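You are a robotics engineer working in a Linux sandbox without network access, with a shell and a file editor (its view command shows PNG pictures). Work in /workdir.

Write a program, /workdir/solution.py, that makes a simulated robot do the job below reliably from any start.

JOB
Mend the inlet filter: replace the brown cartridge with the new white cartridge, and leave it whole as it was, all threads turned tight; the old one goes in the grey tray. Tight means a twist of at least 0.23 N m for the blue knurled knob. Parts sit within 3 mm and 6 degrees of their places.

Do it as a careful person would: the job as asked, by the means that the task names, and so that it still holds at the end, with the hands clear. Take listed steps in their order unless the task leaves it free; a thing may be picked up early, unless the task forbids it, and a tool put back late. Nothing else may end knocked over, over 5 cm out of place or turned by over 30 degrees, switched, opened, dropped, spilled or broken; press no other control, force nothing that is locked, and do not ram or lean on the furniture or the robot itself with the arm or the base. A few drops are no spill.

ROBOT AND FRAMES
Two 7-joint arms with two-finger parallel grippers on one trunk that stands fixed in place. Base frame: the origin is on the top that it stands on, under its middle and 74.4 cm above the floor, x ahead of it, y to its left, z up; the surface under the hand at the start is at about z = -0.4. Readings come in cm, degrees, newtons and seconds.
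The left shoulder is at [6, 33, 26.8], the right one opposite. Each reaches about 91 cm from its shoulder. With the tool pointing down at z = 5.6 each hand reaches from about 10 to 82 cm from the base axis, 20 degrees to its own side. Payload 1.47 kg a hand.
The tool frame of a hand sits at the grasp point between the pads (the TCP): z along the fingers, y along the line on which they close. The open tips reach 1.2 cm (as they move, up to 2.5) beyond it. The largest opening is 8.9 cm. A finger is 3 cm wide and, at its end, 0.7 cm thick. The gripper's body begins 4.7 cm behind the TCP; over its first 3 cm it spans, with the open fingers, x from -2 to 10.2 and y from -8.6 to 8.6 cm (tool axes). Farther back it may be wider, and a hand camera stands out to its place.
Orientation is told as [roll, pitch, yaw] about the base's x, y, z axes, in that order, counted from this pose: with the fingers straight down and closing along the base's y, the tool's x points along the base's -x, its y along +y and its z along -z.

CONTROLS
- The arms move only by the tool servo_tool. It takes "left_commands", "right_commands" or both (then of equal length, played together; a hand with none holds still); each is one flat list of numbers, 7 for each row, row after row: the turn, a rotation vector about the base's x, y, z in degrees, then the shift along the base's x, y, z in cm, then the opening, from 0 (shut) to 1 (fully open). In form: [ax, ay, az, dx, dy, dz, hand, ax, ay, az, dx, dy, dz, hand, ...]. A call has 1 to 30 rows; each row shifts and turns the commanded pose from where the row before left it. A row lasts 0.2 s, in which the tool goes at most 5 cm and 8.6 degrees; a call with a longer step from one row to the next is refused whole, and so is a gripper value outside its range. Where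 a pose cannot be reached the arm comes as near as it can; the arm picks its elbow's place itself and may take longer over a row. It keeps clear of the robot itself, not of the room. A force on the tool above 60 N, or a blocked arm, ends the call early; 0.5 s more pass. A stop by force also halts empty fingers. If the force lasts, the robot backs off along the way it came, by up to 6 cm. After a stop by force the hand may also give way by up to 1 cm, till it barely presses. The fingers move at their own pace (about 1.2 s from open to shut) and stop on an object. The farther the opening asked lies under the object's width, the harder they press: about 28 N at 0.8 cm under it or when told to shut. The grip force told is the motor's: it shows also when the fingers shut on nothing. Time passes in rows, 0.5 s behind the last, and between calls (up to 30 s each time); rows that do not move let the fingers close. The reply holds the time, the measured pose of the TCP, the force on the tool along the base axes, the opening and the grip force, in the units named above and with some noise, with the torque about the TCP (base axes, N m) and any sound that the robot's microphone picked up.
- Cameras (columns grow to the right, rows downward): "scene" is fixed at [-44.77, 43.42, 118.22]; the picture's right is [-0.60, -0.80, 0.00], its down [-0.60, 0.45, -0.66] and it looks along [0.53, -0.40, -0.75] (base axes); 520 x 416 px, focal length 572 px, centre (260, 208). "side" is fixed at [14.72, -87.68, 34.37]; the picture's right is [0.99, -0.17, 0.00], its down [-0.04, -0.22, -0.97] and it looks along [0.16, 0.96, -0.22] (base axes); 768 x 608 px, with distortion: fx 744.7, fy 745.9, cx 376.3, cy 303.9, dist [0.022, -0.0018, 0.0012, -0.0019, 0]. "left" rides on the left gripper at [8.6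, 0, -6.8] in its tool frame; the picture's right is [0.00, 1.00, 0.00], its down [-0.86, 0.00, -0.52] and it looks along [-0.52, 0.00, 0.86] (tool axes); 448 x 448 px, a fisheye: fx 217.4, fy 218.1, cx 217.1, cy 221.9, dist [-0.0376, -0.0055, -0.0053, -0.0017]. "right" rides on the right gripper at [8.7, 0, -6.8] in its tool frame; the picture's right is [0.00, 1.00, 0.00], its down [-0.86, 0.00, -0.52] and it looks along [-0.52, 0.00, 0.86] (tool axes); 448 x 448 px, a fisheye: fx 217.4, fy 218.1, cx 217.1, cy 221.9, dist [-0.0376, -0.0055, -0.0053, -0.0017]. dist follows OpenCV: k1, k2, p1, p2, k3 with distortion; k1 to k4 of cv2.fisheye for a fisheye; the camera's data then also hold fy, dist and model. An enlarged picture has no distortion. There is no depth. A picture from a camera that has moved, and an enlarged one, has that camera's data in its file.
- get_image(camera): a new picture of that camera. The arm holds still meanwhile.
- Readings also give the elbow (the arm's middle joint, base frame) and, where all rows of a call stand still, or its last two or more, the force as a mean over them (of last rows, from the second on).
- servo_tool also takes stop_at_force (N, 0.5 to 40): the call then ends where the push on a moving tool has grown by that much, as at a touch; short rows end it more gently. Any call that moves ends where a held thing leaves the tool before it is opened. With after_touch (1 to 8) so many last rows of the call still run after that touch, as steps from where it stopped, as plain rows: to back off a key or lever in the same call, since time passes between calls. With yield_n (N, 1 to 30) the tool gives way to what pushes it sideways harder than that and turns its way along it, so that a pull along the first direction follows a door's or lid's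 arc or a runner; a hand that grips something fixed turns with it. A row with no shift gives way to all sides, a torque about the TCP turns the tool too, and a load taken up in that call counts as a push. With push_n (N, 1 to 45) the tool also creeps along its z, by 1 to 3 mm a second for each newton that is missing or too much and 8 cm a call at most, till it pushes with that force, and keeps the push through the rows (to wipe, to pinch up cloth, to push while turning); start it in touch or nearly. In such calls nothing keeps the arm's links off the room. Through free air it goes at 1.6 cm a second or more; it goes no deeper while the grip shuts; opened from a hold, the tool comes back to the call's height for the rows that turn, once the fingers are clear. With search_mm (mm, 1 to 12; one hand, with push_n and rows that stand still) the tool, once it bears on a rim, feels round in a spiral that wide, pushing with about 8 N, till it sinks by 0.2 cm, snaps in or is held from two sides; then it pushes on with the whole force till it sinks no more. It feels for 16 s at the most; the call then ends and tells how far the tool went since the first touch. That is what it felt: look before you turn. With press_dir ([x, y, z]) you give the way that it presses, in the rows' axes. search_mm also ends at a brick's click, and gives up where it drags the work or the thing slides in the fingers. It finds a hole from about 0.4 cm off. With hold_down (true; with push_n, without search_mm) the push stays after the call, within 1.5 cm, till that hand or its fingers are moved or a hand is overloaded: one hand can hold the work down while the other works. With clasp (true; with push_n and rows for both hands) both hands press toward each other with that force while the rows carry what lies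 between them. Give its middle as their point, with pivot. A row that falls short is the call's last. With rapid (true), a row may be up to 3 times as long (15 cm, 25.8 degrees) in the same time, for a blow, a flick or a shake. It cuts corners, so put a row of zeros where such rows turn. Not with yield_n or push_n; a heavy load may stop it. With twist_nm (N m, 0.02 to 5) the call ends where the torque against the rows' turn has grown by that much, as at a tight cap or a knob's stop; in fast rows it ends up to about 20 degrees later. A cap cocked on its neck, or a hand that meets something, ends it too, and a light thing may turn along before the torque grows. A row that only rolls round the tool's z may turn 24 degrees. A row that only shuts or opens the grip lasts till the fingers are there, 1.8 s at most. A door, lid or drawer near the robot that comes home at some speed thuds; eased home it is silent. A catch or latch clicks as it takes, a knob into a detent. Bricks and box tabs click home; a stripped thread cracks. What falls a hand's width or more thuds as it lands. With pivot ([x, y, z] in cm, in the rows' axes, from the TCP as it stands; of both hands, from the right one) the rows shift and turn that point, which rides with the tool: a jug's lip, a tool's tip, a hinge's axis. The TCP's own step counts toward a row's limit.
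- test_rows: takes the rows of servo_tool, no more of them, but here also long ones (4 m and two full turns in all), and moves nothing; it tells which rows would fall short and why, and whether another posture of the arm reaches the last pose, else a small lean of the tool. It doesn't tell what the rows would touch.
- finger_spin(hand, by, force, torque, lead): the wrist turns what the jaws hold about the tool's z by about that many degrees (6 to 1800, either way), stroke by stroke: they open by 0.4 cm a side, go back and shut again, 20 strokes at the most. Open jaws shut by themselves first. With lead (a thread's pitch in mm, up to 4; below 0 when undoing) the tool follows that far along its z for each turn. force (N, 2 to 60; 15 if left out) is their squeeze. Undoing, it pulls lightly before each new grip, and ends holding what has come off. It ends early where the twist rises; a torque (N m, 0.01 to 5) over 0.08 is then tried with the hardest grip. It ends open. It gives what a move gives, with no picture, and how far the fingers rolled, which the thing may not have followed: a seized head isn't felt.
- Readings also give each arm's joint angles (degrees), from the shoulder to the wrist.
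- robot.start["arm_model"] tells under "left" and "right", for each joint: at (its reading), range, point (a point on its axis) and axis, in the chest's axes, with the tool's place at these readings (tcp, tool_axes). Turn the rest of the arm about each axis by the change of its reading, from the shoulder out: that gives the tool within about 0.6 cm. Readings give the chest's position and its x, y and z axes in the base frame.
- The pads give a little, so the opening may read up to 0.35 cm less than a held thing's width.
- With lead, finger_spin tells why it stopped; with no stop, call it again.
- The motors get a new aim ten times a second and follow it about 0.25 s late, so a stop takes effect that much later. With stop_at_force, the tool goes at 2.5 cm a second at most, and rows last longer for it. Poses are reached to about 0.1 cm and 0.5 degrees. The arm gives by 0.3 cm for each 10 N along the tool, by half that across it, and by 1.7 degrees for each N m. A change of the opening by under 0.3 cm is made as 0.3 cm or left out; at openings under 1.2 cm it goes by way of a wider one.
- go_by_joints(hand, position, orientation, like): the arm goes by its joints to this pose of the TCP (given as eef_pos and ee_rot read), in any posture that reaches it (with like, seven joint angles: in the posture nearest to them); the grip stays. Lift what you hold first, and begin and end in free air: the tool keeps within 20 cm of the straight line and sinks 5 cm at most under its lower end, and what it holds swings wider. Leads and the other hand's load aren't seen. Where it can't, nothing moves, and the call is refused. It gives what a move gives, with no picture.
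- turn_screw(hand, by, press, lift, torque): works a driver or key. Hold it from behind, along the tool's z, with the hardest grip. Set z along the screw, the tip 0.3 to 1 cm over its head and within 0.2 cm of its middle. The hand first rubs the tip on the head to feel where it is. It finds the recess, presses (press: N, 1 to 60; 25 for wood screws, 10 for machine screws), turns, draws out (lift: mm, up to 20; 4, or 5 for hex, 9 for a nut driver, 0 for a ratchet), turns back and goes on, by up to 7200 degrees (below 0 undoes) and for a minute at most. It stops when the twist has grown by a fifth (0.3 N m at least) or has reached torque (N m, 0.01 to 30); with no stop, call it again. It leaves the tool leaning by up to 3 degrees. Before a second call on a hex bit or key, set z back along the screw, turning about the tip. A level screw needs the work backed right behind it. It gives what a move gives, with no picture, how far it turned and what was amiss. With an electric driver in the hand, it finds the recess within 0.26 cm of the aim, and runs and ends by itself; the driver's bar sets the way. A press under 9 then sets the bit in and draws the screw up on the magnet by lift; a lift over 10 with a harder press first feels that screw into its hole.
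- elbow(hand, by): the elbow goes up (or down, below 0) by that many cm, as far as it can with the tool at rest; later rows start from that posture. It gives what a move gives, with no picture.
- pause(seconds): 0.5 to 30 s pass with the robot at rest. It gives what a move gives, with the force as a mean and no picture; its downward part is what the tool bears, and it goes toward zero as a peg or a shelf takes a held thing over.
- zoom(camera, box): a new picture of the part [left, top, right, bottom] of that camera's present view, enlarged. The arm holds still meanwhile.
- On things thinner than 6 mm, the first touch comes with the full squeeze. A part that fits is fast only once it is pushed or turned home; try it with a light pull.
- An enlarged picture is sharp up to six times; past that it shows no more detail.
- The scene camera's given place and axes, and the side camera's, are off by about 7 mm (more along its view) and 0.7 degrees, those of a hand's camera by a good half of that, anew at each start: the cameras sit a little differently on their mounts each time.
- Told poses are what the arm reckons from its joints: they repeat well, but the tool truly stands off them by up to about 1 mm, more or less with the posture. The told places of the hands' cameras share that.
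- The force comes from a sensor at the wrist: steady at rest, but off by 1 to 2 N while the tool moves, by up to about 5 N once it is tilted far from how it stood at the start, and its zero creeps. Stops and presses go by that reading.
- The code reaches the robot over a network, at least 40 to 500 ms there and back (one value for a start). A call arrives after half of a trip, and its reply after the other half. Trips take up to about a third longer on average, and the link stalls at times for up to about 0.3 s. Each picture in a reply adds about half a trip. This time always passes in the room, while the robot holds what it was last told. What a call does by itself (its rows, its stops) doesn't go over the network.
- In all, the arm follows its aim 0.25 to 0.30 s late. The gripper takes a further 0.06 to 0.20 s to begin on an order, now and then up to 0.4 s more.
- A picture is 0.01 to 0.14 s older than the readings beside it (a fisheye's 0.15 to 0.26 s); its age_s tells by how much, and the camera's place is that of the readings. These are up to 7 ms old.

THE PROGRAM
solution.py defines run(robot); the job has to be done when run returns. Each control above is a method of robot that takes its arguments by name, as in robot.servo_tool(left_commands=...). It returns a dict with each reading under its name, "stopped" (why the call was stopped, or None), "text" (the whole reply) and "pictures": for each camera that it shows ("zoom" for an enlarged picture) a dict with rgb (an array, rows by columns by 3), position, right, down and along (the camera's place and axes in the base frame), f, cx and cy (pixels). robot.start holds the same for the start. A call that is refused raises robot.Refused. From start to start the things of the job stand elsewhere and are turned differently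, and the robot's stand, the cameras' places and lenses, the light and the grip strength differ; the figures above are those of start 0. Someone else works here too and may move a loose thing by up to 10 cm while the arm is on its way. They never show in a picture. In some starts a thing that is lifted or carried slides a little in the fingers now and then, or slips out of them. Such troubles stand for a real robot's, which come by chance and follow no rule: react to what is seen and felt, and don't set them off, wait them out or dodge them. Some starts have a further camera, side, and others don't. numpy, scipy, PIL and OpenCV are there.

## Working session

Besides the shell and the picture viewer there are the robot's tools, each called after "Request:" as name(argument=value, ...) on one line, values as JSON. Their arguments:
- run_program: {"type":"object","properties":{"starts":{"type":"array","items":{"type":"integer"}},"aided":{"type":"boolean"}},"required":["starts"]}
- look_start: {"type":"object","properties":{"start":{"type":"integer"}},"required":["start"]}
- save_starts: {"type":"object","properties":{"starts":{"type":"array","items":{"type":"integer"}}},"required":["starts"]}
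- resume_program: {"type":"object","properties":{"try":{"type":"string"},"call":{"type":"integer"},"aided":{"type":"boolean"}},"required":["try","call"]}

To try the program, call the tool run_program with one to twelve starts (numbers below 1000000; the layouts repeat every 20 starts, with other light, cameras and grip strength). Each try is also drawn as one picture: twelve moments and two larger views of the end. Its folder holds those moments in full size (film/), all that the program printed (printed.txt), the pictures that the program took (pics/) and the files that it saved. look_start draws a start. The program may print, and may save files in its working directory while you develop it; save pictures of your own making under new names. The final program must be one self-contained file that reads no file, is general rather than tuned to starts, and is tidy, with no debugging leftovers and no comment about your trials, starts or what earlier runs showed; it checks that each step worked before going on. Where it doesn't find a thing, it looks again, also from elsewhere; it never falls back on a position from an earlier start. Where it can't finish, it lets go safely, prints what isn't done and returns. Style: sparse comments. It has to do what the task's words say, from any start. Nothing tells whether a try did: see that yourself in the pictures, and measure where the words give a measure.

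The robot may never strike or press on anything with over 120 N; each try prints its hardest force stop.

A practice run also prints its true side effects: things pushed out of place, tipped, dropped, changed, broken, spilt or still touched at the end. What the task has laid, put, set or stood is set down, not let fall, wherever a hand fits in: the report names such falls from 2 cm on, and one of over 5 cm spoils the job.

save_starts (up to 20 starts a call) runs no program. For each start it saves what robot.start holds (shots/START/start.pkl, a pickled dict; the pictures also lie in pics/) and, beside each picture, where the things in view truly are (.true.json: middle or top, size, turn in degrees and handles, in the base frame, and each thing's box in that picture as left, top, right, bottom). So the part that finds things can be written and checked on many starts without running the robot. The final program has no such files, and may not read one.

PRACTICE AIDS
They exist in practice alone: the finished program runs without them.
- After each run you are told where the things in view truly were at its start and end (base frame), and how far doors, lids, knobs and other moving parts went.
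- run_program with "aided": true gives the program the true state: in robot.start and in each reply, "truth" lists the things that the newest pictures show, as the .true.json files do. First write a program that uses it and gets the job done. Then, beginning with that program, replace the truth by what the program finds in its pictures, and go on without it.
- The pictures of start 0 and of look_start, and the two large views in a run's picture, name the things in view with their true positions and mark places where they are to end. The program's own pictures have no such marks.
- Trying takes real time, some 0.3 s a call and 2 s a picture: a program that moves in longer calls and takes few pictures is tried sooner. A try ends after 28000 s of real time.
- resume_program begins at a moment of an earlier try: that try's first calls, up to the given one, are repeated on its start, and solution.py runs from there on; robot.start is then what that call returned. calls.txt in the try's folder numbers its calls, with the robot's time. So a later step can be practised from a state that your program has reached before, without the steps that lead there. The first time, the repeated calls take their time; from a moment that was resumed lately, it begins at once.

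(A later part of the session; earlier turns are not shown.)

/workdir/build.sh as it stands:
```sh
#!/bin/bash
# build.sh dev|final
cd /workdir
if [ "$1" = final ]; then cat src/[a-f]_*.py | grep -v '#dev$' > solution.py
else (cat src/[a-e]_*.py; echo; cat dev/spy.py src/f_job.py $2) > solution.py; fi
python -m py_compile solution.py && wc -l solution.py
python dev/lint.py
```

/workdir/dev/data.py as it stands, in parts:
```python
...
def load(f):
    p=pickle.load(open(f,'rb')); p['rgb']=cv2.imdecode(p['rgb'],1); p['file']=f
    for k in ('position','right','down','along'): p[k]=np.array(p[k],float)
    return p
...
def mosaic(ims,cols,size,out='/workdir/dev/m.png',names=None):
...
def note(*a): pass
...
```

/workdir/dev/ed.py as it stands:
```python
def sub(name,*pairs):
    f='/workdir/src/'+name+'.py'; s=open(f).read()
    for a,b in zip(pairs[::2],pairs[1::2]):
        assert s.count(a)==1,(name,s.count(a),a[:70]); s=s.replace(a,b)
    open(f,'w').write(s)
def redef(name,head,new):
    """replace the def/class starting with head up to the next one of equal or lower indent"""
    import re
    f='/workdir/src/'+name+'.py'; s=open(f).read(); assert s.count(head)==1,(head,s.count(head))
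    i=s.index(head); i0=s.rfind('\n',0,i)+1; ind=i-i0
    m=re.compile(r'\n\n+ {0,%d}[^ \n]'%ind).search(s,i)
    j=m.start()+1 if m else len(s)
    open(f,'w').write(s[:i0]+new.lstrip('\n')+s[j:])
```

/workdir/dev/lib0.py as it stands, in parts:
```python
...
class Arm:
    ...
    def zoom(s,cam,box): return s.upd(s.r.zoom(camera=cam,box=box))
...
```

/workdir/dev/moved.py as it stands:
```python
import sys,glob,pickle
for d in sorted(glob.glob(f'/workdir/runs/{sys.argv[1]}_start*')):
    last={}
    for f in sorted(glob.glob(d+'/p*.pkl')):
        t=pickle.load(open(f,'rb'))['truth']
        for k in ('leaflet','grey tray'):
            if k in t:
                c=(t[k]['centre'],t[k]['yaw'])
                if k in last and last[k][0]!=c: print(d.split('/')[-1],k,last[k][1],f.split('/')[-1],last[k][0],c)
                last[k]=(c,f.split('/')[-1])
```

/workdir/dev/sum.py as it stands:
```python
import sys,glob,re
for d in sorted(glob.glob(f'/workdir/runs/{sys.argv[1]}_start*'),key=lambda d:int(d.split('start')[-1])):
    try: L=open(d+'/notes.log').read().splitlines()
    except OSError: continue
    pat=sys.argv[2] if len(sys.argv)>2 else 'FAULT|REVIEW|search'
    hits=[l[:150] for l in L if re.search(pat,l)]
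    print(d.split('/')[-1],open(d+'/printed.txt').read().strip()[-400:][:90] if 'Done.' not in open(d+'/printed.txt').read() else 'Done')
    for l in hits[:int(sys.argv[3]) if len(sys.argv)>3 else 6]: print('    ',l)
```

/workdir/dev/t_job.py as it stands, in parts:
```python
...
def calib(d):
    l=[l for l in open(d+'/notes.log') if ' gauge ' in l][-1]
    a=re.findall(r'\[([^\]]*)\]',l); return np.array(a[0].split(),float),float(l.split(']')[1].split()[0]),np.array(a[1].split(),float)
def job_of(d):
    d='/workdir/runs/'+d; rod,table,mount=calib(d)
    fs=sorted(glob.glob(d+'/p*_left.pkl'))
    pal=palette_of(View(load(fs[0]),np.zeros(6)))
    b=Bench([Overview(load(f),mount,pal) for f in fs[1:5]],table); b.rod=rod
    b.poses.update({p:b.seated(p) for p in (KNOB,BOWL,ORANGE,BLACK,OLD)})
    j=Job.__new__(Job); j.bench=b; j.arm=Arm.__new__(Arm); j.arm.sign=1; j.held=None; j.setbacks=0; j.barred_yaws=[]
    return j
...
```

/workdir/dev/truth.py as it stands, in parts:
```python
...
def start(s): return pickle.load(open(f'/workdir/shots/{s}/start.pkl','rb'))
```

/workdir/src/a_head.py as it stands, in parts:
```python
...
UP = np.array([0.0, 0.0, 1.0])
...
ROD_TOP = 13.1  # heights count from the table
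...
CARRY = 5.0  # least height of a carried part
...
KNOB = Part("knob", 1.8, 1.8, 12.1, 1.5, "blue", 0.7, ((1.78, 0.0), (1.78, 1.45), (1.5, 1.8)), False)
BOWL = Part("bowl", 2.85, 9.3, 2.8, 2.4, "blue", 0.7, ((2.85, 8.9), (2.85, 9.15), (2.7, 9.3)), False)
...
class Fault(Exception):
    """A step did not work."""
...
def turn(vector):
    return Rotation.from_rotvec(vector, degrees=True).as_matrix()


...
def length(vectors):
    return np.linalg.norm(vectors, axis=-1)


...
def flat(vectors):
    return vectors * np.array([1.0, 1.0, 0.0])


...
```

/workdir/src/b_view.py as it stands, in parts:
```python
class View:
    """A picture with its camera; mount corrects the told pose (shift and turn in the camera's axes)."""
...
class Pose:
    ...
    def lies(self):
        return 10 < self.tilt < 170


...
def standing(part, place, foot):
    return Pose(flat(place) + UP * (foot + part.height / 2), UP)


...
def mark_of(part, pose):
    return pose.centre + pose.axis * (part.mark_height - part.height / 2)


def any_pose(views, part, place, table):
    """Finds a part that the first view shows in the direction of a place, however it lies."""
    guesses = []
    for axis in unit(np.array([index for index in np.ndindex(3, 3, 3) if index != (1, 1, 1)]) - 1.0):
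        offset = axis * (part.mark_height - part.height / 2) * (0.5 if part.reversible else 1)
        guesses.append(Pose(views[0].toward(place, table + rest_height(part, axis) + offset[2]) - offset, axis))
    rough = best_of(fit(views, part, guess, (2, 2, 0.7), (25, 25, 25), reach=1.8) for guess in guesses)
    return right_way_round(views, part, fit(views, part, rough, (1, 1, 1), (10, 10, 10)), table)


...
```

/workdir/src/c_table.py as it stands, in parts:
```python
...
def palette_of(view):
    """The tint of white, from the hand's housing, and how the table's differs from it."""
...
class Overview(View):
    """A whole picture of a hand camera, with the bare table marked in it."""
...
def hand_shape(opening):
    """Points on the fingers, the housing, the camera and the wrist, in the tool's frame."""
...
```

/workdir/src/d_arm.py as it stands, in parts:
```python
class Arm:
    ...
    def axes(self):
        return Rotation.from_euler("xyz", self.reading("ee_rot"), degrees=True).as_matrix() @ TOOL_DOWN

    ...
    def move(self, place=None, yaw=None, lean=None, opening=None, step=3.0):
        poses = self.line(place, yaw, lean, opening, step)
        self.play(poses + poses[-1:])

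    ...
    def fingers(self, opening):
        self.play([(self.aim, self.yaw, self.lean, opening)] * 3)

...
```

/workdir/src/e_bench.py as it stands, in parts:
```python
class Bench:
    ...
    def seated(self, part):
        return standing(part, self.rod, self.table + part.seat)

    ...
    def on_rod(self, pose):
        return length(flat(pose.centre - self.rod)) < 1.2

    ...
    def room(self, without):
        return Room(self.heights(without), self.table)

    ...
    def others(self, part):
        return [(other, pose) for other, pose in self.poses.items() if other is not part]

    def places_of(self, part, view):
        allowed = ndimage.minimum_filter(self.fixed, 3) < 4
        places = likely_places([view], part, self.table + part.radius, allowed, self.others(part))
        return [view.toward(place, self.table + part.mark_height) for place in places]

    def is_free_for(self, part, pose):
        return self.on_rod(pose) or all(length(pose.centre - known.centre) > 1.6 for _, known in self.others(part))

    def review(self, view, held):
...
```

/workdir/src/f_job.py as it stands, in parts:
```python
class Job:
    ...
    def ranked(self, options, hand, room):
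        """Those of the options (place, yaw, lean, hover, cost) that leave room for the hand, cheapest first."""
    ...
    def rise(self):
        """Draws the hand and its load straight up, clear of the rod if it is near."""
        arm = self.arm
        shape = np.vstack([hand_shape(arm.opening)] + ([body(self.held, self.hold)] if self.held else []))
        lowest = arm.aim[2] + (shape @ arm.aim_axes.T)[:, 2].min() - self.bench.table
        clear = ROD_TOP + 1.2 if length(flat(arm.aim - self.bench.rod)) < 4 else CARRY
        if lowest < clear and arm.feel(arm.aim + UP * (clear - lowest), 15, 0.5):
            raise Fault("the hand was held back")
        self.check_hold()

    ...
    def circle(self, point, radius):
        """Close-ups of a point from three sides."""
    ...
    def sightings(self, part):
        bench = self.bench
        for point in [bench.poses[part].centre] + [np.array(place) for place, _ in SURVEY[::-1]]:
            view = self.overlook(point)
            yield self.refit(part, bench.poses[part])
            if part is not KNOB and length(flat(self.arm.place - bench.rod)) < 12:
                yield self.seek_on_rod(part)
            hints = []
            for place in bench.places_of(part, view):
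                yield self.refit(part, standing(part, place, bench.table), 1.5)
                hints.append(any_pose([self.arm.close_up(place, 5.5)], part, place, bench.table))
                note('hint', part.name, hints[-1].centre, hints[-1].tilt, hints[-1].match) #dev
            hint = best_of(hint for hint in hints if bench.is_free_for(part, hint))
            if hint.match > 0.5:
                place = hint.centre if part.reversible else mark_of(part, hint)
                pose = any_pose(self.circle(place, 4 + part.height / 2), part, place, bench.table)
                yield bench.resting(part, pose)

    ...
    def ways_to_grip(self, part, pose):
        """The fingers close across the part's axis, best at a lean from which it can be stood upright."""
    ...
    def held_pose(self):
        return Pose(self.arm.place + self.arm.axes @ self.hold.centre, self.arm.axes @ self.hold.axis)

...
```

View /workdir/runs/040_start402/film.png

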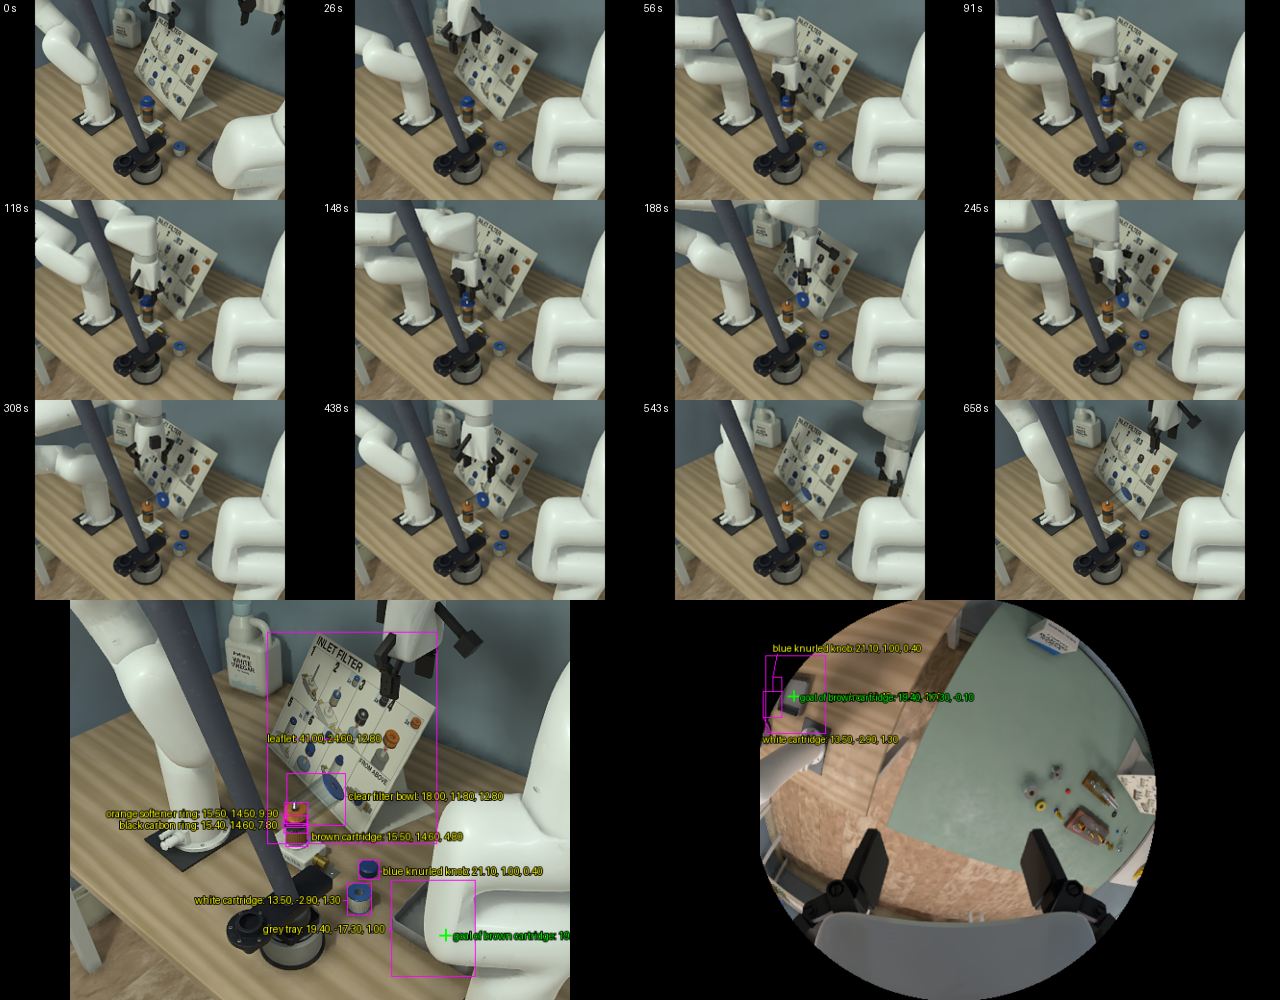

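```bash
cd /workdir/runs && grep -E '^(8[6-9]|9[0-9]) ' 040_start402/calls.log | cut -c1-230; grep -E 'sighting|hint|hover' 040_start402/notes.log | awk '{print}' | cut -c1-130 | head -40; grep -E '^14[6-9] ' 040_start410/calls.log | cut -c1-260
```

```text
86 test_rows {'left_commands': 14} every row is in reach
87 servo_tool 12 t 171.7 [15.54, 14.59, 16.01] [0.0, -0.2, 135.1] F [0.0, 0.2, -0.2] T [-0.04, -0.01, 0.0] w 7.48 0.1 E [-19.  39.  41.] J7 -15.6  
88 zoom {'camera': 'left', 'box': [147, 179, 287, 319]} 
89 servo_tool 2 t 173.1 [15.47, 14.47, 14.84] [-0.1, -0.2, 135.0] F [0.0, 0.3, -0.1] T [-0.03, 0.01, 0.0] w 7.48 0.0 E [-19.  39.  42.] J7 -15.4  
90 servo_tool 9 5 t 175.6 [15.49, 14.51, 11.53] [0.0, -0.2, 135.0] F [0.0, 0.3, -0.2] T [-0.05, 0.0, 0.0] w 7.48 0.1 E [-18.  40.  43.] J7 -15.1  
91 servo_tool 3 t 177.5 [15.5, 14.48, 11.58] [0.0, 0.1, 135.0] F [0.0, 0.2, -0.1] T [-0.03, 0.0, 0.01] w 5.56 28.1 E [-18.  40.  43.] J7 -15.0  
92 servo_tool 24 15 t 183.0 [15.57, 14.49, 23.1] [0.0, 0.1, 135.0] F [0.0, 0.3, -1.2] T [-0.06, -0.01, -0.01] w 5.56 27.6 E [-19.  39.  42.] J7 -14.5  
93 test_rows {'left_commands': 17} every row is in reach
94 servo_tool 15 t 184.6 [19.2, 9.46, 24.5] [0.0, -0.2, 122.7] F [0.0, 0.2, -0.6] T [-0.05, 0.0, -0.01] w 4.83 0.7 E [-14.  36.  48.] J7 -23.8 stopped in row 5 (left hand): the held thing left the tool; the commanded p 
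95 pause 0.5 t 185.8 [19.18, 9.45, 24.51] [0.0, -0.1, 122.6] F [0.0, 0.2, -0.4] T [-0.03, 0.0, 0.0] w 4.81 0.2 E [-14.  36.  48.] J7 -23.8  
96 servo_tool 3 t 187.7 [19.18, 9.45, 24.51] [0.0, -0.1, 122.6] F [0.0, 0.2, -0.5] T [-0.04, 0.0, 0.0] w 7.21 0.1 E [-14.  36.  48.] J7 -23.8  
97 test_rows {'left_commands': 13} every row is in reach
98 servo_tool 12 t 191.4 [19.14, 9.47, 21.49] [-0.2, -0.1, -179.8] F [0.0, 0.2, -0.4] T [-0.04, 0.01, -0.01] w 8.88 0.1 E [-18.  31.  45.] J7 24.2  
99 get_image {'camera': 'left'} 
81 sighting knob [21.1   1.03  0.35] 0.0 0.86 ([21.1, 1.0, 0.4], 0)
85 sighting bowl [15.5  14.53  6.9 ] 0.0 1.0 ([15.5, 14.6, 7.0], 0)
88 hover bowl 135.0 0.0 [0. 0. 0.] 1.0
100 sighting bowl [19.12  9.13 19.83] 0.0 0.09 ([16.1, 11.1, 12.7], 46)
101 sighting bowl [15.5  14.53  6.9 ] 0.0 0.1 ([16.1, 11.1, 12.7], 46)
102 sighting bowl [11.84  6.43  4.1 ] 0.0 0.23 ([16.1, 11.1, 12.7], 46)
103 hint bowl [15.57 10.89 12.13] 45.29 0.79
104 sighting bowl [13.62  8.03  4.1 ] 0.0 0.06 ([16.1, 11.1, 12.7], 46)
105 hint bowl [15.82 10.98 12.43] 45.81 0.78
106 sighting bowl [15.69  7.76  4.1 ] 0.0 0.07 ([16.1, 11.1, 12.7], 46)
107 hint bowl [5.46 4.47 3.72] 89.34 0.46
108 sighting bowl [11.79  6.97  4.1 ] 0.0 0.1 ([16.1, 11.1, 12.7], 46)
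109 hint bowl [6.52 8.2  1.69] 55.51 0.44
118 sighting bowl [8.79 8.48 6.97] 37.6 0.2 ([16.1, 11.1, 12.7], 46)
122 sighting bowl [19.15  9.5  19.83] 0.0 0.0 ([16.1, 11.1, 12.7], 46)
126 sighting bowl [19.15  9.5  19.83] 0.0 0.0 ([16.1, 11.1, 12.7], 46)
127 sighting bowl [ 26.95 -34.04   4.1 ] 0.0 0.0 ([16.1, 11.1, 12.7], 46)
128 hint bowl [ 24.25 -36.75   4.46] 125.26 0.0
129 sighting bowl [ 26.95 -33.28   4.1 ] 0.0 0.0 ([16.1, 11.1, 12.7], 46)
130 hint bowl [ 24.25 -35.74   4.46] 125.26 0.0
134 sighting bowl [19.15  9.5  19.83] 0.0 0.0 ([16.1, 11.1, 12.7], 46)
135 sighting bowl [18.61  6.11  4.1 ] 0.0 0.05 ([16.1, 11.1, 12.7], 46)
136 hint bowl [16.05 15.15  2.77] 89.39 0.19
137 sighting bowl [ 6.92 19.47  4.1 ] 0.0 0.15 ([16.1, 11.1, 12.7], 46)
138 hint bowl [10.25 13.66  8.54] 73.95 0.5
144 sighting bowl [19.15  9.5  19.83] 0.0 0.0 ([16.1, 11.1, 12.7], 46)
145 sighting bowl [ 9.58 18.7   4.1 ] 0.0 0.33 ([16.1, 11.1, 12.7], 46)
146 hint bowl [11.27 14.58  7.24] 30.14 0.54
147 sighting bowl [13.5  12.19  4.1 ] 0.0 0.33 ([16.1, 11.1, 12.7], 46)
148 hint bowl [11.25 16.77  6.91] 89.8 0.55
149 sighting bowl [27.81 11.19  4.1 ] 0.0 0.14 ([16.1, 11.1, 12.7], 46)
150 hint bowl [26.5  14.14  4.22] 107.34 0.38
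159 sighting bowl [ 9.98 10.05  6.6 ] 27.23 0.13 ([16.1, 11.1, 12.7], 46)
165 sighting bowl [19.15  9.5  19.83] 0.0 0.0 ([16.1, 11.1, 12.7], 46)
166 sighting bowl [15.57 14.59 11.59] 1.95 0.1 ([16.1, 11.1, 12.7], 46)
167 sighting bowl [22.31  7.67  4.1 ] 0.0 0.23 ([16.1, 11.1, 12.7], 46)
168 hint bowl [16.24 11.05 12.35] 45.45 0.79
169 sighting bowl [18.78  5.98  4.1 ] 0.0 0.23 ([16.1, 11.1, 12.7], 46)
170 hint bowl [16.   10.82  7.92] 52.03 0.54
179 sighting bowl [18.77  7.87  8.17] 46.12 0.32 ([16.1, 11.1, 12.7], 46)
146 servo_tool 15 15 t 287.2 [25.4, 9.09, 16.83] [0.0, 0.0, 135.2] F [-0.3, -0.2, -0.2] T [0.03, -0.04, -0.01] w 4.08 27.2 E [-4. 37. 55.] J7 -3.7  
147 test_rows {'left_commands': 30} every row is in reach
148 servo_tool 28 t 294.0 [31.48, 4.93, 7.48] [0.2, 0.3, -74.5] F [-0.3, -0.1, -0.1] T [0.03, -0.04, 0.0] w 4.08 27.1 E [ 8. 29. 56.] J7 151.3  
149 servo_tool 8 3 t 296.4 [31.52, 4.86, 4.35] [-0.3, 0.3, -74.6] F [0.5, 0.4, 0.4] T [0.04, -0.04, -0.02] w 4.08 27.1 E [14. 30. 55.] J7 164.3 stopped in row 8 (left hand): the force on the tool passed its limit at 60  {'stops so far': '1, the hardest at 60 N
```

```bash
cd /workdir/dev && cat > e8.py <<'E'
from ed import *
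sub('b_view','''def any_pose(views, part, place, table):
    """Finds a part that the first view shows in the direction of a place, however it lies."""
    guesses = []
''','''def any_pose(views, part, place, table, hints=()):
    """Finds a part that the first view shows in the direction of a place, however it lies."""
    guesses = list(hints)
''')
sub('f_job','''                pose = any_pose(self.circle(place, 4 + part.height / 2), part, place, bench.table)
''','''                pose = any_pose(self.circle(place, 4 + part.height / 2), part, place, bench.table, [hint])
''',
'''        clear = ROD_TOP + 1.2 if length(flat(arm.aim - self.bench.rod)) < 4 else CARRY
''','''        middle = self.held_pose().centre if self.held else arm.aim
        clear = ROD_TOP + 1.2 if length(flat(middle - self.bench.rod)) < 4.5 else CARRY
''')
sub('e_bench','''        return self.on_rod(pose) or all(length(pose.centre - known.centre) > 1.6 for _, known in self.others(part))
''','''        if self.on_rod(pose):
            return pose.centre[2] > self.seated(part).centre[2] - 0.6
        return all(length(pose.centre - known.centre) > 1.6 for _, known in self.others(part))
''')
E
python e8.py; cat > t_hook.py <<'E'
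from t_job import *
D='/workdir/runs/040_start402/'
rod,table,mount=calib(D)
print([f[-13:] for f in sorted(glob.glob(D+'p1[01]*zoom.pkl'))])
V=[View(load(D+f'p{n}_zoom.pkl'),mount) for n in (112,115,118)]
v=View(load(D+'p103_zoom.pkl'),mount)
hint=any_pose([v],BOWL,v.place+v.axes[:,2]*20,table); print(hint,hint.tilt)
p=any_pose(V,BOWL,mark_of(BOWL,hint),table,[hint]); print(p,p.tilt)
j=job_of('040_start402'); j.bench.poses[BOWL]=p
for w in j.ranked(j.ways_to_grip(BOWL,p),hand_shape(7.5),j.bench.room(BOWL))[:4]: print(w)
mosaic([x.picture['rgb'] for x in [v]+V],4,260)
E
python t_hook.py
```

```text
['p100_zoom.pkl', 'p101_zoom.pkl', 'p102_zoom.pkl', 'p103_zoom.pkl', 'p104_zoom.pkl', 'p105_zoom.pkl', 'p106_zoom.pkl', 'p107_zoom.pkl', 'p108_zoom.pkl', 'p109_zoom.pkl', 'p112_zoom.pkl', 'p115_zoom.pkl', 'p118_zoom.pkl']
Pose(centre=array([10.38,  9.52,  1.65]), axis=array([ 0.89,  0.15, -0.44]), match=np.float64(0.4)) 115.90079640332142
Pose(centre=array([22.15,  7.59, 11.59]), axis=array([-0.49,  0.53, -0.69]), match=np.float64(0.2)) 133.7177042975615
(array([23.42,  6.2 , 15.27]), np.float64(-47.41618752659913), 0.0, 4.5, np.float64(65.88840108274782))
(array([23.12,  6.53, 15.07]), np.float64(-47.41618752659914), 18.0, 4.5, np.float64(70.07610359867907))
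(array([23.42,  6.21, 15.27]), np.float64(132.58381247340088), -30.0, 4.5, np.float64(71.90894332758583))
(array([22.98,  6.69, 14.9 ]), np.float64(-47.41618752659913), 28.0, 4.5, np.float64(74.4356170705449))
```

View /workdir/dev/m.png

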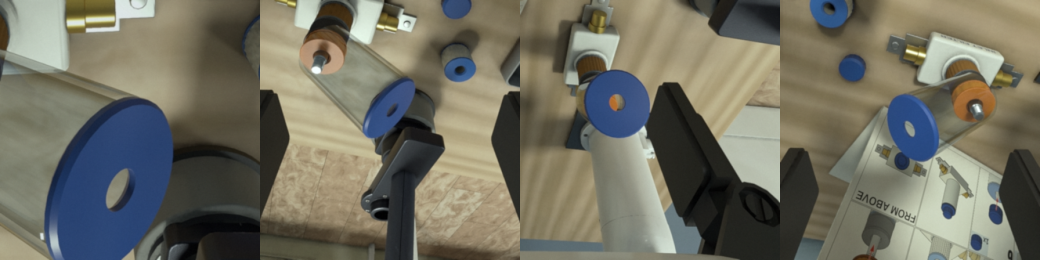

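```bash
cd /workdir/dev && cat > t_hook.py <<'E'
from t_job import *
D='/workdir/runs/040_start402/'
rod,table,mount=calib(D)
j=job_of('040_start402'); b=j.bench; b.poses[KNOB]=standing(KNOB,np.array([21.1,1,0]),table)
pal=palette_of(View(load(sorted(glob.glob(D+'p*_left.pkl'))[0]),np.zeros(6)))
P=b.places_of(BOWL,Overview(load(D+'p099_left.pkl'),mount,pal))
V=[View(load(D+f'p{n}_zoom.pkl'),mount) for n in (112,115,118)]
v=View(load(D+'p103_zoom.pkl'),mount)
hint=any_pose([v],BOWL,P[0],table); print(hint,hint.tilt)
p=any_pose(V,BOWL,mark_of(BOWL,hint),table,[hint]); print(p,p.tilt)
b.poses[BOWL]=p
for w in j.ranked(j.ways_to_grip(BOWL,p),hand_shape(7.5),j.bench.room(BOWL))[:4]: print(w)
E
python t_hook.py
```

```text
Pose(centre=array([15.33, 10.8 , 11.83]), axis=array([ 0.17, -0.68,  0.71]), match=np.float64(0.7625)) 44.775318034782465
Pose(centre=array([15.95, 11.04, 12.73]), axis=array([ 0.14, -0.71,  0.69]), match=np.float64(0.9291666666666667)) 46.32166691089765
(array([16.47,  8.42, 16.41]), np.float64(101.09415922386927), 0.0, 4.5, np.float64(0.1849026537311545))
(array([16.55,  7.98, 16.21]), np.float64(101.09415922386927), 18.0, 4.5, np.float64(6.184902653731155))
(array([16.6 ,  7.77, 16.05]), np.float64(101.09415922386928), 28.0, 4.5, np.float64(9.51823598706449))
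(array([16.47,  8.41, 16.41]), np.float64(281.09415922386927), -30.0, 4.5, np.float64(13.184902653731154))
```

```bash
cd /workdir && cat > dev/hook.py <<'E'


_pick = Job.pick
def pick(self, part, pose):
    """practice only: lets a part go just beside the rod's top, to exercise the recovery"""
    _pick(self, part, pose)
    if self.bench.on_rod(pose) and part not in self.done and self.rng.random() < (1 if part is BOWL else 0.3):
        self.done.add(part)
        way = turn([0, 0, self.rng.uniform(-100, 60)]) @ [1, 0, 0]
        far = self.rng.uniform(1.5, 3.3) if part is BOWL else self.rng.uniform(1.5, 7)
        self.arm.move(self.arm.aim + way * far + UP * 0.3)
        note('DROP', part.name, way * far)
        self.arm.fingers(2 * part.radius + 2)
        raise Fault('let go')
Job.pick = pick
SEED = 1

_init = Job.__init__
def init(self, robot):
    _init(self, robot)
    self.rng = np.random.default_rng(int(abs(self.robot.start['left_eef_pos'][0]) * 1000) + SEED); self.done = set()
Job.__init__ = init
_run = run
def run(robot):
    try: _run(robot)
    except Exception:
        import traceback; note('CRASH', traceback.format_exc()); print('CRASH')
E
./build.sh dev dev/hook.py
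```

```text
1352 solution.py
```

Request:
run_program(starts=[402,300,301,303,305,307,309,311], aided=true)

```text
start 402: the program ran to its end; ended at 816 s after 474 calls; force stops 0; side effects: none; picture: runs/041_start402/film.png
truly, at the start (base frame, cm): white cartridge middle [13.5, -2.9, 1.3], turned 114.0 degrees; black carbon ring middle [15.5, 14.6, 7.8], turned -87.0 degrees; orange softener ring middle [15.5, 14.6, 9.9], turned -87.0 degrees; clear filter bowl middle [15.5, 14.6, 7.0], turned -87.0 degrees; blue knurled knob middle [15.5, 14.6, 12.8], turned -149.0 degrees; brown cartridge middle [15.5, 14.6, 4.8], turned -87.0 degrees; scrap top [19.4, -17.3, -0.1], turned -87.0 degrees; leaflet middle [41.0, 24.6, 12.8], turned -106.0 degrees
truly, at the end (base frame, cm): white cartridge middle [15.5, 14.6, 4.8], turned 113.0 degrees; black carbon ring middle [15.6, 14.5, 7.8], turned -87.0 degrees; orange softener ring middle [15.5, 14.5, 9.9], turned -87.0 degrees; clear filter bowl middle [15.5, 14.5, 7.0], turned 88.0 degrees; blue knurled knob middle [15.5, 14.6, 12.5], turned 8.0 degrees; brown cartridge middle [20.1, -16.9, 1.7], turned -86.0 degrees; scrap top [19.4, -17.3, -0.1], turned -87.0 degrees; leaflet middle [41.1, 24.6, 12.8], turned -106.0 degrees; grey tray middle [19.4, -17.3, 1.0], turned -87.0 degrees
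The knob took a twist of 0.34 N m, 0.50 at the peak.
Done.

start 300: the program ran to its end; ended at 1701 s after 1208 calls; force stops 0; side effects: wf old was dropped, not set down; picture: runs/041_start300/film.png
truly, at the start (base frame, cm): white cartridge middle [13.1, -2.1, 1.4], turned -14.0 degrees; black carbon ring middle [20.9, 8.9, 7.9], turned -83.0 degrees; orange softener ring middle [20.9, 8.9, 9.9], turned -83.0 degrees; clear filter bowl middle [20.9, 8.9, 7.0], turned -83.0 degrees; blue knurled knob middle [20.9, 8.9, 12.6], turned 143.0 degrees; brown cartridge middle [20.9, 8.9, 4.9], turned -83.0 degrees; scrap top [26.7, -22.6, 0.0], turned -83.0 degrees; leaflet middle [55.5, 21.9, 12.8], turned -76.0 degrees; grey tray middle [26.7, -22.6, 1.1], turned -83.0 degrees
truly, at the end (base frame, cm): white cartridge middle [21.0, 8.9, 4.9], turned -13.0 degrees; black carbon ring middle [20.9, 8.9, 7.9], turned 22.0 degrees; orange softener ring middle [20.9, 8.9, 9.9], turned -46.0 degrees; clear filter bowl middle [20.9, 9.0, 7.0], turned 165.0 degrees; blue knurled knob middle [20.9, 8.9, 12.6], turned -92.0 degrees; brown cartridge middle [49.2, 55.3, 1.7], turned 48.0 degrees; scrap top [26.7, -22.6, 0.0], turned -83.0 degrees; grey tray middle [26.7, -22.6, 1.1], turned -83.0 degrees; leaflet middle [55.5, 21.9, 12.8], turned -76.0 degrees
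The knob took a twist of 0.60 N m, 0.70 at the peak.
Stopped, as there is no clear way. Not done: have the brown cartridge in the tray.

start 301: the program ran to its end; ended at 444 s after 242 calls; force stops 0; side effects: wf knob is still touched; picture: runs/041_start301/film.png
truly, at the start (base frame, cm): white cartridge middle [7.3, -7.4, 1.3], turned -131.0 degrees; black carbon ring middle [19.2, 5.8, 7.8], turned -84.0 degrees; orange softener ring middle [19.2, 5.8, 9.8], turned -84.0 degrees; clear filter bowl middle [19.2, 5.8, 6.9], turned -84.0 degrees; blue knurled knob middle [19.2, 5.8, 12.5], turned -84.0 degrees; brown cartridge middle [19.2, 5.8, 4.8], turned -84.0 degrees; scrap top [31.5, -17.0, -0.1], turned 159.0 degrees; leaflet middle [58.2, -1.3, 12.8], turned -84.0 degrees; grey tray middle [31.5, -17.0, 1.0], turned 159.0 degrees
truly, at the end (base frame, cm): white cartridge middle [7.3, -7.4, 1.3], turned -131.0 degrees; black carbon ring middle [19.2, 5.8, 7.8], turned -84.0 degrees; orange softener ring middle [19.2, 5.8, 9.8], turned -84.0 degrees; clear filter bowl middle [19.2, 5.8, 6.9], turned -84.0 degrees; blue knurled knob middle [31.7, 3.1, 1.4], turned 61.0 degrees; brown cartridge middle [19.2, 5.8, 4.8], turned -84.0 degrees; scrap top [31.5, -17.0, -0.1], turned 159.0 degrees; grey tray middle [31.5, -17.0, 1.0], turned 159.0 degrees; leaflet middle [58.7, -1.5, 12.8], turned -85.0 degrees
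Stopped, as the knob did not come down where it should. Not done: take off the knob; take off the bowl; take off the orange ring; take off the black ring; take out the brown cartridge; put on the white cartridge; put on the black ring; put on the orange ring; put on the bowl; screw the knob tight; have the brown cartridge in the tray.
The hand is not clear, as the knob did not come down where it should.

start 303: the program ran to its end; ended at 825 s after 487 calls; force stops 0; side effects: none; picture: runs/041_start303/film.png
truly, at the start (base frame, cm): white cartridge middle [36.5, 10.7, 1.6], turned -46.0 degrees; black carbon ring middle [19.2, 14.9, 8.1], turned -85.0 degrees; orange softener ring middle [19.2, 14.9, 10.2], turned -85.0 degrees; clear filter bowl middle [19.2, 14.9, 7.3], turned -85.0 degrees; blue knurled knob middle [19.2, 14.9, 13.0], turned 34.0 degrees; brown cartridge middle [19.2, 14.9, 5.1], turned -85.0 degrees; scrap top [24.3, -16.7, 0.2], turned -85.0 degrees; leaflet middle [57.7, 6.0, 13.1], turned -82.0 degrees; grey tray middle [24.3, -16.7, 1.3], turned -85.0 degrees
truly, at the end (base frame, cm): white cartridge middle [19.2, 15.0, 5.1], turned -61.0 degrees; black carbon ring middle [19.2, 14.9, 8.1], turned -10.0 degrees; orange softener ring middle [19.3, 14.9, 10.2], turned -179.0 degrees; clear filter bowl middle [19.2, 15.0, 7.3], turned 138.0 degrees; blue knurled knob middle [19.2, 14.9, 12.8], turned 74.0 degrees; brown cartridge middle [24.0, -16.0, 2.0], turned -84.0 degrees; scrap top [24.3, -16.7, 0.2], turned -85.0 degrees; grey tray middle [24.3, -16.7, 1.3], turned -85.0 degrees; leaflet middle [57.7, 6.0, 13.1], turned -82.0 degrees
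The knob took a twist of 0.50 N m, 0.60 at the peak.
Done.

start 305: the program ran to its end; ended at 1178 s after 549 calls; force stops 0; side effects: none; picture: runs/041_start305/film.png
truly, at the start (base frame, cm): white cartridge middle [27.3, 2.7, 1.6], turned 75.0 degrees; black carbon ring middle [24.4, 18.4, 8.1], turned -94.0 degrees; orange softener ring middle [24.4, 18.4, 10.2], turned -94.0 degrees; clear filter bowl middle [24.4, 18.4, 7.3], turned -94.0 degrees; blue knurled knob middle [24.4, 18.4, 12.9], turned 44.0 degrees; brown cartridge middle [24.4, 18.4, 5.1], turned -94.0 degrees; scrap top [24.1, -13.7, 0.2], turned -94.0 degrees; leaflet middle [49.3, 12.7, 13.1], turned -97.0 degrees; grey tray middle [24.1, -13.7, 1.3], turned -94.0 degrees
truly, at the end (base frame, cm): white cartridge middle [24.4, 18.4, 5.1], turned 76.0 degrees; black carbon ring middle [24.4, 18.4, 8.1], turned 107.0 degrees; orange softener ring middle [24.4, 18.4, 10.2], turned -66.0 degrees; clear filter bowl middle [24.4, 18.3, 7.3], turned -14.0 degrees; blue knurled knob middle [24.4, 18.4, 12.8], turned -122.0 degrees; brown cartridge middle [24.1, -13.9, 2.0], turned -94.0 degrees; scrap top [24.1, -13.7, 0.2], turned -94.0 degrees; leaflet middle [50.6, 12.5, 13.1], turned -99.0 degrees; grey tray middle [24.1, -13.7, 1.3], turned -94.0 degrees
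The knob took a twist of 0.40 N m, 0.59 at the peak.
Done.

start 307: the program ran to its end; ended at 497 s after 430 calls; force stops 0; side effects: none; picture: runs/041_start307/film.png
truly, at the start (base frame, cm): white cartridge middle [10.0, 6.2, 1.1], turned 34.0 degrees; black carbon ring middle [18.8, 17.1, 7.6], turned -97.0 degrees; orange softener ring middle [18.8, 17.1, 9.6], turned -97.0 degrees; clear filter bowl middle [18.8, 17.1, 6.7], turned -97.0 degrees; blue knurled knob middle [18.8, 17.1, 12.3], turned 115.0 degrees; brown cartridge middle [18.8, 17.1, 4.6], turned -97.0 degrees; scrap top [17.0, -14.9, -0.3], turned -97.0 degrees; leaflet middle [44.7, 27.5, 12.5], turned -83.0 degrees; grey tray middle [17.0, -14.9, 0.8], turned -97.0 degrees
truly, at the end (base frame, cm): white cartridge middle [10.0, 6.2, 1.1], turned 34.0 degrees; black carbon ring middle [18.8, 17.1, 7.6], turned -96.0 degrees; orange softener ring middle [18.8, 17.1, 9.6], turned -96.0 degrees; clear filter bowl middle [37.0, 15.6, 2.1], turned -81.0 degrees; blue knurled knob middle [28.9, 10.9, 0.2], turned -165.0 degrees; brown cartridge middle [18.8, 17.2, 4.6], turned -101.0 degrees; scrap top [17.0, -14.9, -0.3], turned -97.0 degrees; grey tray middle [17.0, -14.9, 0.8], turned -97.0 degrees
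Stopped, as the bowl was not found. Not done: take off the bowl; take off the orange ring; take off the black ring; take out the brown cartridge; put on the white cartridge; put on the black ring; put on the orange ring; put on the bowl; screw the knob tight; have the brown cartridge in the tray.

start 309: the program ran to its end; ended at 496 s after 378 calls; force stops 0; side effects: none; picture: runs/041_start309/film.png
truly, at the start (base frame, cm): white cartridge middle [23.8, -1.5, 1.5], turned 64.0 degrees; black carbon ring middle [22.3, 13.4, 8.0], turned -90.0 degrees; orange softener ring middle [22.3, 13.4, 10.0], turned -90.0 degrees; clear filter bowl middle [22.3, 13.4, 7.1], turned -90.0 degrees; blue knurled knob middle [22.3, 13.4, 12.8], turned -132.0 degrees; brown cartridge middle [22.3, 13.4, 5.0], turned -90.0 degrees; scrap top [24.4, -18.6, 0.1], turned -90.0 degrees; leaflet middle [46.8, 1.2, 12.9], turned -75.0 degrees; grey tray middle [24.4, -18.6, 1.2], turned -90.0 degrees
truly, at the end (base frame, cm): white cartridge middle [23.8, -1.5, 1.5], turned 64.0 degrees; black carbon ring middle [22.3, 13.4, 8.0], turned -90.0 degrees; orange softener ring middle [22.3, 13.4, 10.0], turned -90.0 degrees; clear filter bowl middle [74.4, 49.3, 2.5], turned 6.0 degrees; blue knurled knob middle [16.1, 2.0, 0.6], turned -47.0 degrees; brown cartridge middle [22.3, 13.4, 5.0], turned -90.0 degrees; scrap top [24.4, -18.6, 0.1], turned -90.0 degrees; leaflet middle [47.1, 1.0, 12.9], turned -76.0 degrees; grey tray middle [24.4, -18.6, 1.2], turned -90.0 degrees
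Stopped, as the bowl was not found. Not done: take off the bowl; take off the orange ring; take off the black ring; take out the brown cartridge; put on the white cartridge; put on the black ring; put on the orange ring; put on the bowl; screw the knob tight; have the brown cartridge in the tray.

start 311: the program ran to its end; ended at 494 s after 295 calls; force stops 0; side effects: wf knob on the floor; picture: runs/041_start311/film.png
truly, at the start (base frame, cm): white cartridge middle [15.5, 7.8, 1.0], turned 54.0 degrees; black carbon ring middle [23.2, 12.9, 7.5], turned -86.0 degrees; orange softener ring middle [23.2, 12.9, 9.6], turned -86.0 degrees; clear filter bowl middle [23.2, 12.9, 6.7], turned -86.0 degrees; blue knurled knob middle [23.2, 12.9, 12.2], turned -86.0 degrees; brown cartridge middle [23.2, 12.9, 4.5], turned -86.0 degrees; scrap top [27.5, -18.9, -0.4], turned -86.0 degrees; leaflet middle [56.9, 18.6, 12.5], turned -77.0 degrees; grey tray middle [27.5, -18.9, 0.7], turned -86.0 degrees
truly, at the end (base frame, cm): white cartridge middle [15.5, 7.8, 1.0], turned 54.0 degrees; black carbon ring middle [23.2, 12.9, 7.5], turned -86.0 degrees; orange softener ring middle [23.2, 12.9, 9.6], turned -86.0 degrees; clear filter bowl middle [23.3, 12.9, 6.7], turned -87.0 degrees; blue knurled knob middle [43.6, -71.1, -73.0], turned -163.0 degrees; brown cartridge middle [23.2, 12.9, 4.5], turned -86.0 degrees; scrap top [27.5, -18.9, -0.4], turned -86.0 degrees; grey tray middle [27.5, -18.9, 0.7], turned -86.0 degrees; leaflet middle [56.9, 18.6, 12.5], turned -77.0 degrees
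Stopped, as the knob was not found. Not done: take off the knob; take off the bowl; take off the orange ring; take off the black ring; take out the brown cartridge; put on the white cartridge; put on the black ring; put on the orange ring; put on the bowl; screw the knob tight; have the brown cartridge in the tray.
```

```bash
cd /workdir/dev; python sum.py 041 'FAULT|DROP|CRASH' 14 | grep -v 'let go'; python moved.py 041; grep leant ../runs/041*/calls.log | cut -c1-330
```

```text
041_start300 The knob took a twist of 0.60 N m, 0.70 at the peak.
Stopped, as there is no clear way. No
     81 DROP knob [ 4.06 -1.7   0.  ]
     95 FAULT take_off ['knob'] the part left the fingers 
     153 DROP bowl [1.94 0.73 0.  ]
     213 DROP black ring [1.26 0.91 0.  ]
     248 FAULT take_off ['black ring'] the fingers met something 
     304 DROP brown cartridge [ 1.7  -1.33  0.  ]
     389 FAULT clear_rod [] the brown cartridge is no longer where it was 
     419 FAULT clear_rod [] the brown cartridge was not gripped 
     429 FAULT clear_rod [] the brown cartridge is no longer where it was 
     564 FAULT clear_rod [] the brown cartridge was not found 
041_start301 d, as the knob did not come down where it should. Not done: take off the knob; take off th
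     91 DROP knob [2.18 2.2  0.  ]
     113 FAULT take_off ['knob'] the knob did not come down where it should 
     121 FAULT take_off ['knob'] the knob did not come down where it should 
     129 FAULT take_off ['knob'] the knob did not come down where it should 
     137 FAULT take_off ['knob'] the knob did not come down where it should 
     145 FAULT take_off ['knob'] the knob did not come down where it should 
     153 FAULT take_off ['knob'] the knob did not come down where it should 
     161 FAULT take_off ['knob'] the knob did not come down where it should 
     169 FAULT take_off ['knob'] the knob did not come down where it should 
     177 FAULT withdraw [] the knob did not come down where it should 
     185 FAULT withdraw [] the knob did not come down where it should 
     193 FAULT withdraw [] the knob did not come down where it should 
     201 FAULT withdraw [] the knob did not come down where it should 
041_start303 Done
     76 DROP knob [2.78 1.95 0.  ]
     133 DROP bowl [3.23 0.43 0.  ]
     185 FAULT take_off ['bowl'] the part left the fingers 
     235 DROP orange ring [1.86 1.33 0.  ]
041_start305 Done
     86 DROP knob [ 2.   -4.39  0.  ]
     150 FAULT take_off ['bowl'] the part left the fingers 
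     165 DROP bowl [2.11 1.08 0.  ]
     215 FAULT take_off ['bowl'] there is no clear way 
     241 FAULT take_off ['bowl'] there is no clear way 
     321 DROP black ring [ 3.9  -1.93  0.  ]
041_start307 Stopped, as the bowl was not found. Not done: take off the bowl; take off the orange ring;
     103 DROP bowl [2.86 0.55 0.  ]
     153 FAULT take_off ['bowl'] the bowl was not found 
     180 FAULT take_off ['bowl'] the bowl was not found 
     221 FAULT take_off ['bowl'] the bowl was not found 
     276 FAULT take_off ['bowl'] the bowl was not found 
     315 FAULT take_off ['bowl'] the bowl was not found 
     362 FAULT take_off ['bowl'] the bowl was not found 
     395 FAULT take_off ['bowl'] the bowl was not found 
     426 FAULT take_off ['bowl'] the bowl was not found 
041_start309 Stopped, as the bowl was not found. Not done: take off the bowl; take off the orange ring;
     103 DROP bowl [2.66 1.31 0.  ]
     155 FAULT take_off ['bowl'] the bowl was not found 
     179 FAULT take_off ['bowl'] the bowl was not found 
     216 FAULT take_off ['bowl'] the bowl was not found 
     253 FAULT take_off ['bowl'] the bowl was not found 
     263 FAULT take_off ['bowl'] the bowl is no longer where it was 
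     321 FAULT take_off ['bowl'] the bowl was not found 
     345 FAULT take_off ['bowl'] the bowl was not found 
     374 FAULT take_off ['bowl'] the bowl was not found 
041_start311 Stopped, as the knob was not found. Not done: take off the knob; take off the bowl; take o
     91 DROP knob [ 1.46 -3.22  0.  ]
     120 FAULT take_off ['knob'] the knob was not found 
     144 FAULT take_off ['knob'] the knob was not found 
     168 FAULT take_off ['knob'] the knob was not found 
     217 FAULT take_off ['knob'] the knob was not found 
     226 FAULT take_off ['knob'] the knob is no longer where it was 
     235 FAULT take_off ['knob'] the knob is no longer where it was 
     261 FAULT take_off ['knob'] the knob was not found 
     291 FAULT take_off ['knob'] the knob was not found 
041_start402 Done
     93 DROP bowl [ 2.56 -0.49  0.  ]
041_start301 leaflet p207_zoom.pkl p214_left.pkl ([58.2, -1.3, 12.8], -84.0) ([58.7, -1.5, 12.8], -85.0)
041_start305 leaflet p160_zoom.pkl p171_left.pkl ([49.3, 12.7, 13.1], -97.0) ([50.4, 12.6, 13.1], -99.0)
041_start305 leaflet p316_zoom.pkl p327_left.pkl ([50.4, 12.6, 13.1], -99.0) ([50.6, 12.5, 13.1], -99.0)
041_start307 leaflet p098_zoom.pkl p109_left.pkl ([44.7, 27.5, 12.5], -83.0) ([53.0, 29.6, 12.5], -68.0)
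041_start309 leaflet p098_zoom.pkl p109_left.pkl ([46.8, 1.2, 12.9], -75.0) ([47.1, 1.0, 12.9], -76.0)
041_start402 leaflet p088_zoom.pkl p099_left.pkl ([41.0, 24.6, 12.8], -106.0) ([41.1, 24.6, 12.8], -106.0)
../runs/041_start301/calls.log:209 servo_tool 10 3 t 388.4 [27.36, 20.59, 3.0] [0.0, 49.1, 14.9] F [-1.0, 0.4, 0.2] T [-0.02, -0.1, 0.08] w 3.6 23.4 E [31. 27. 42.] J7 5.6  {'the left forearm leant on something, up to 5 N': ''}
```

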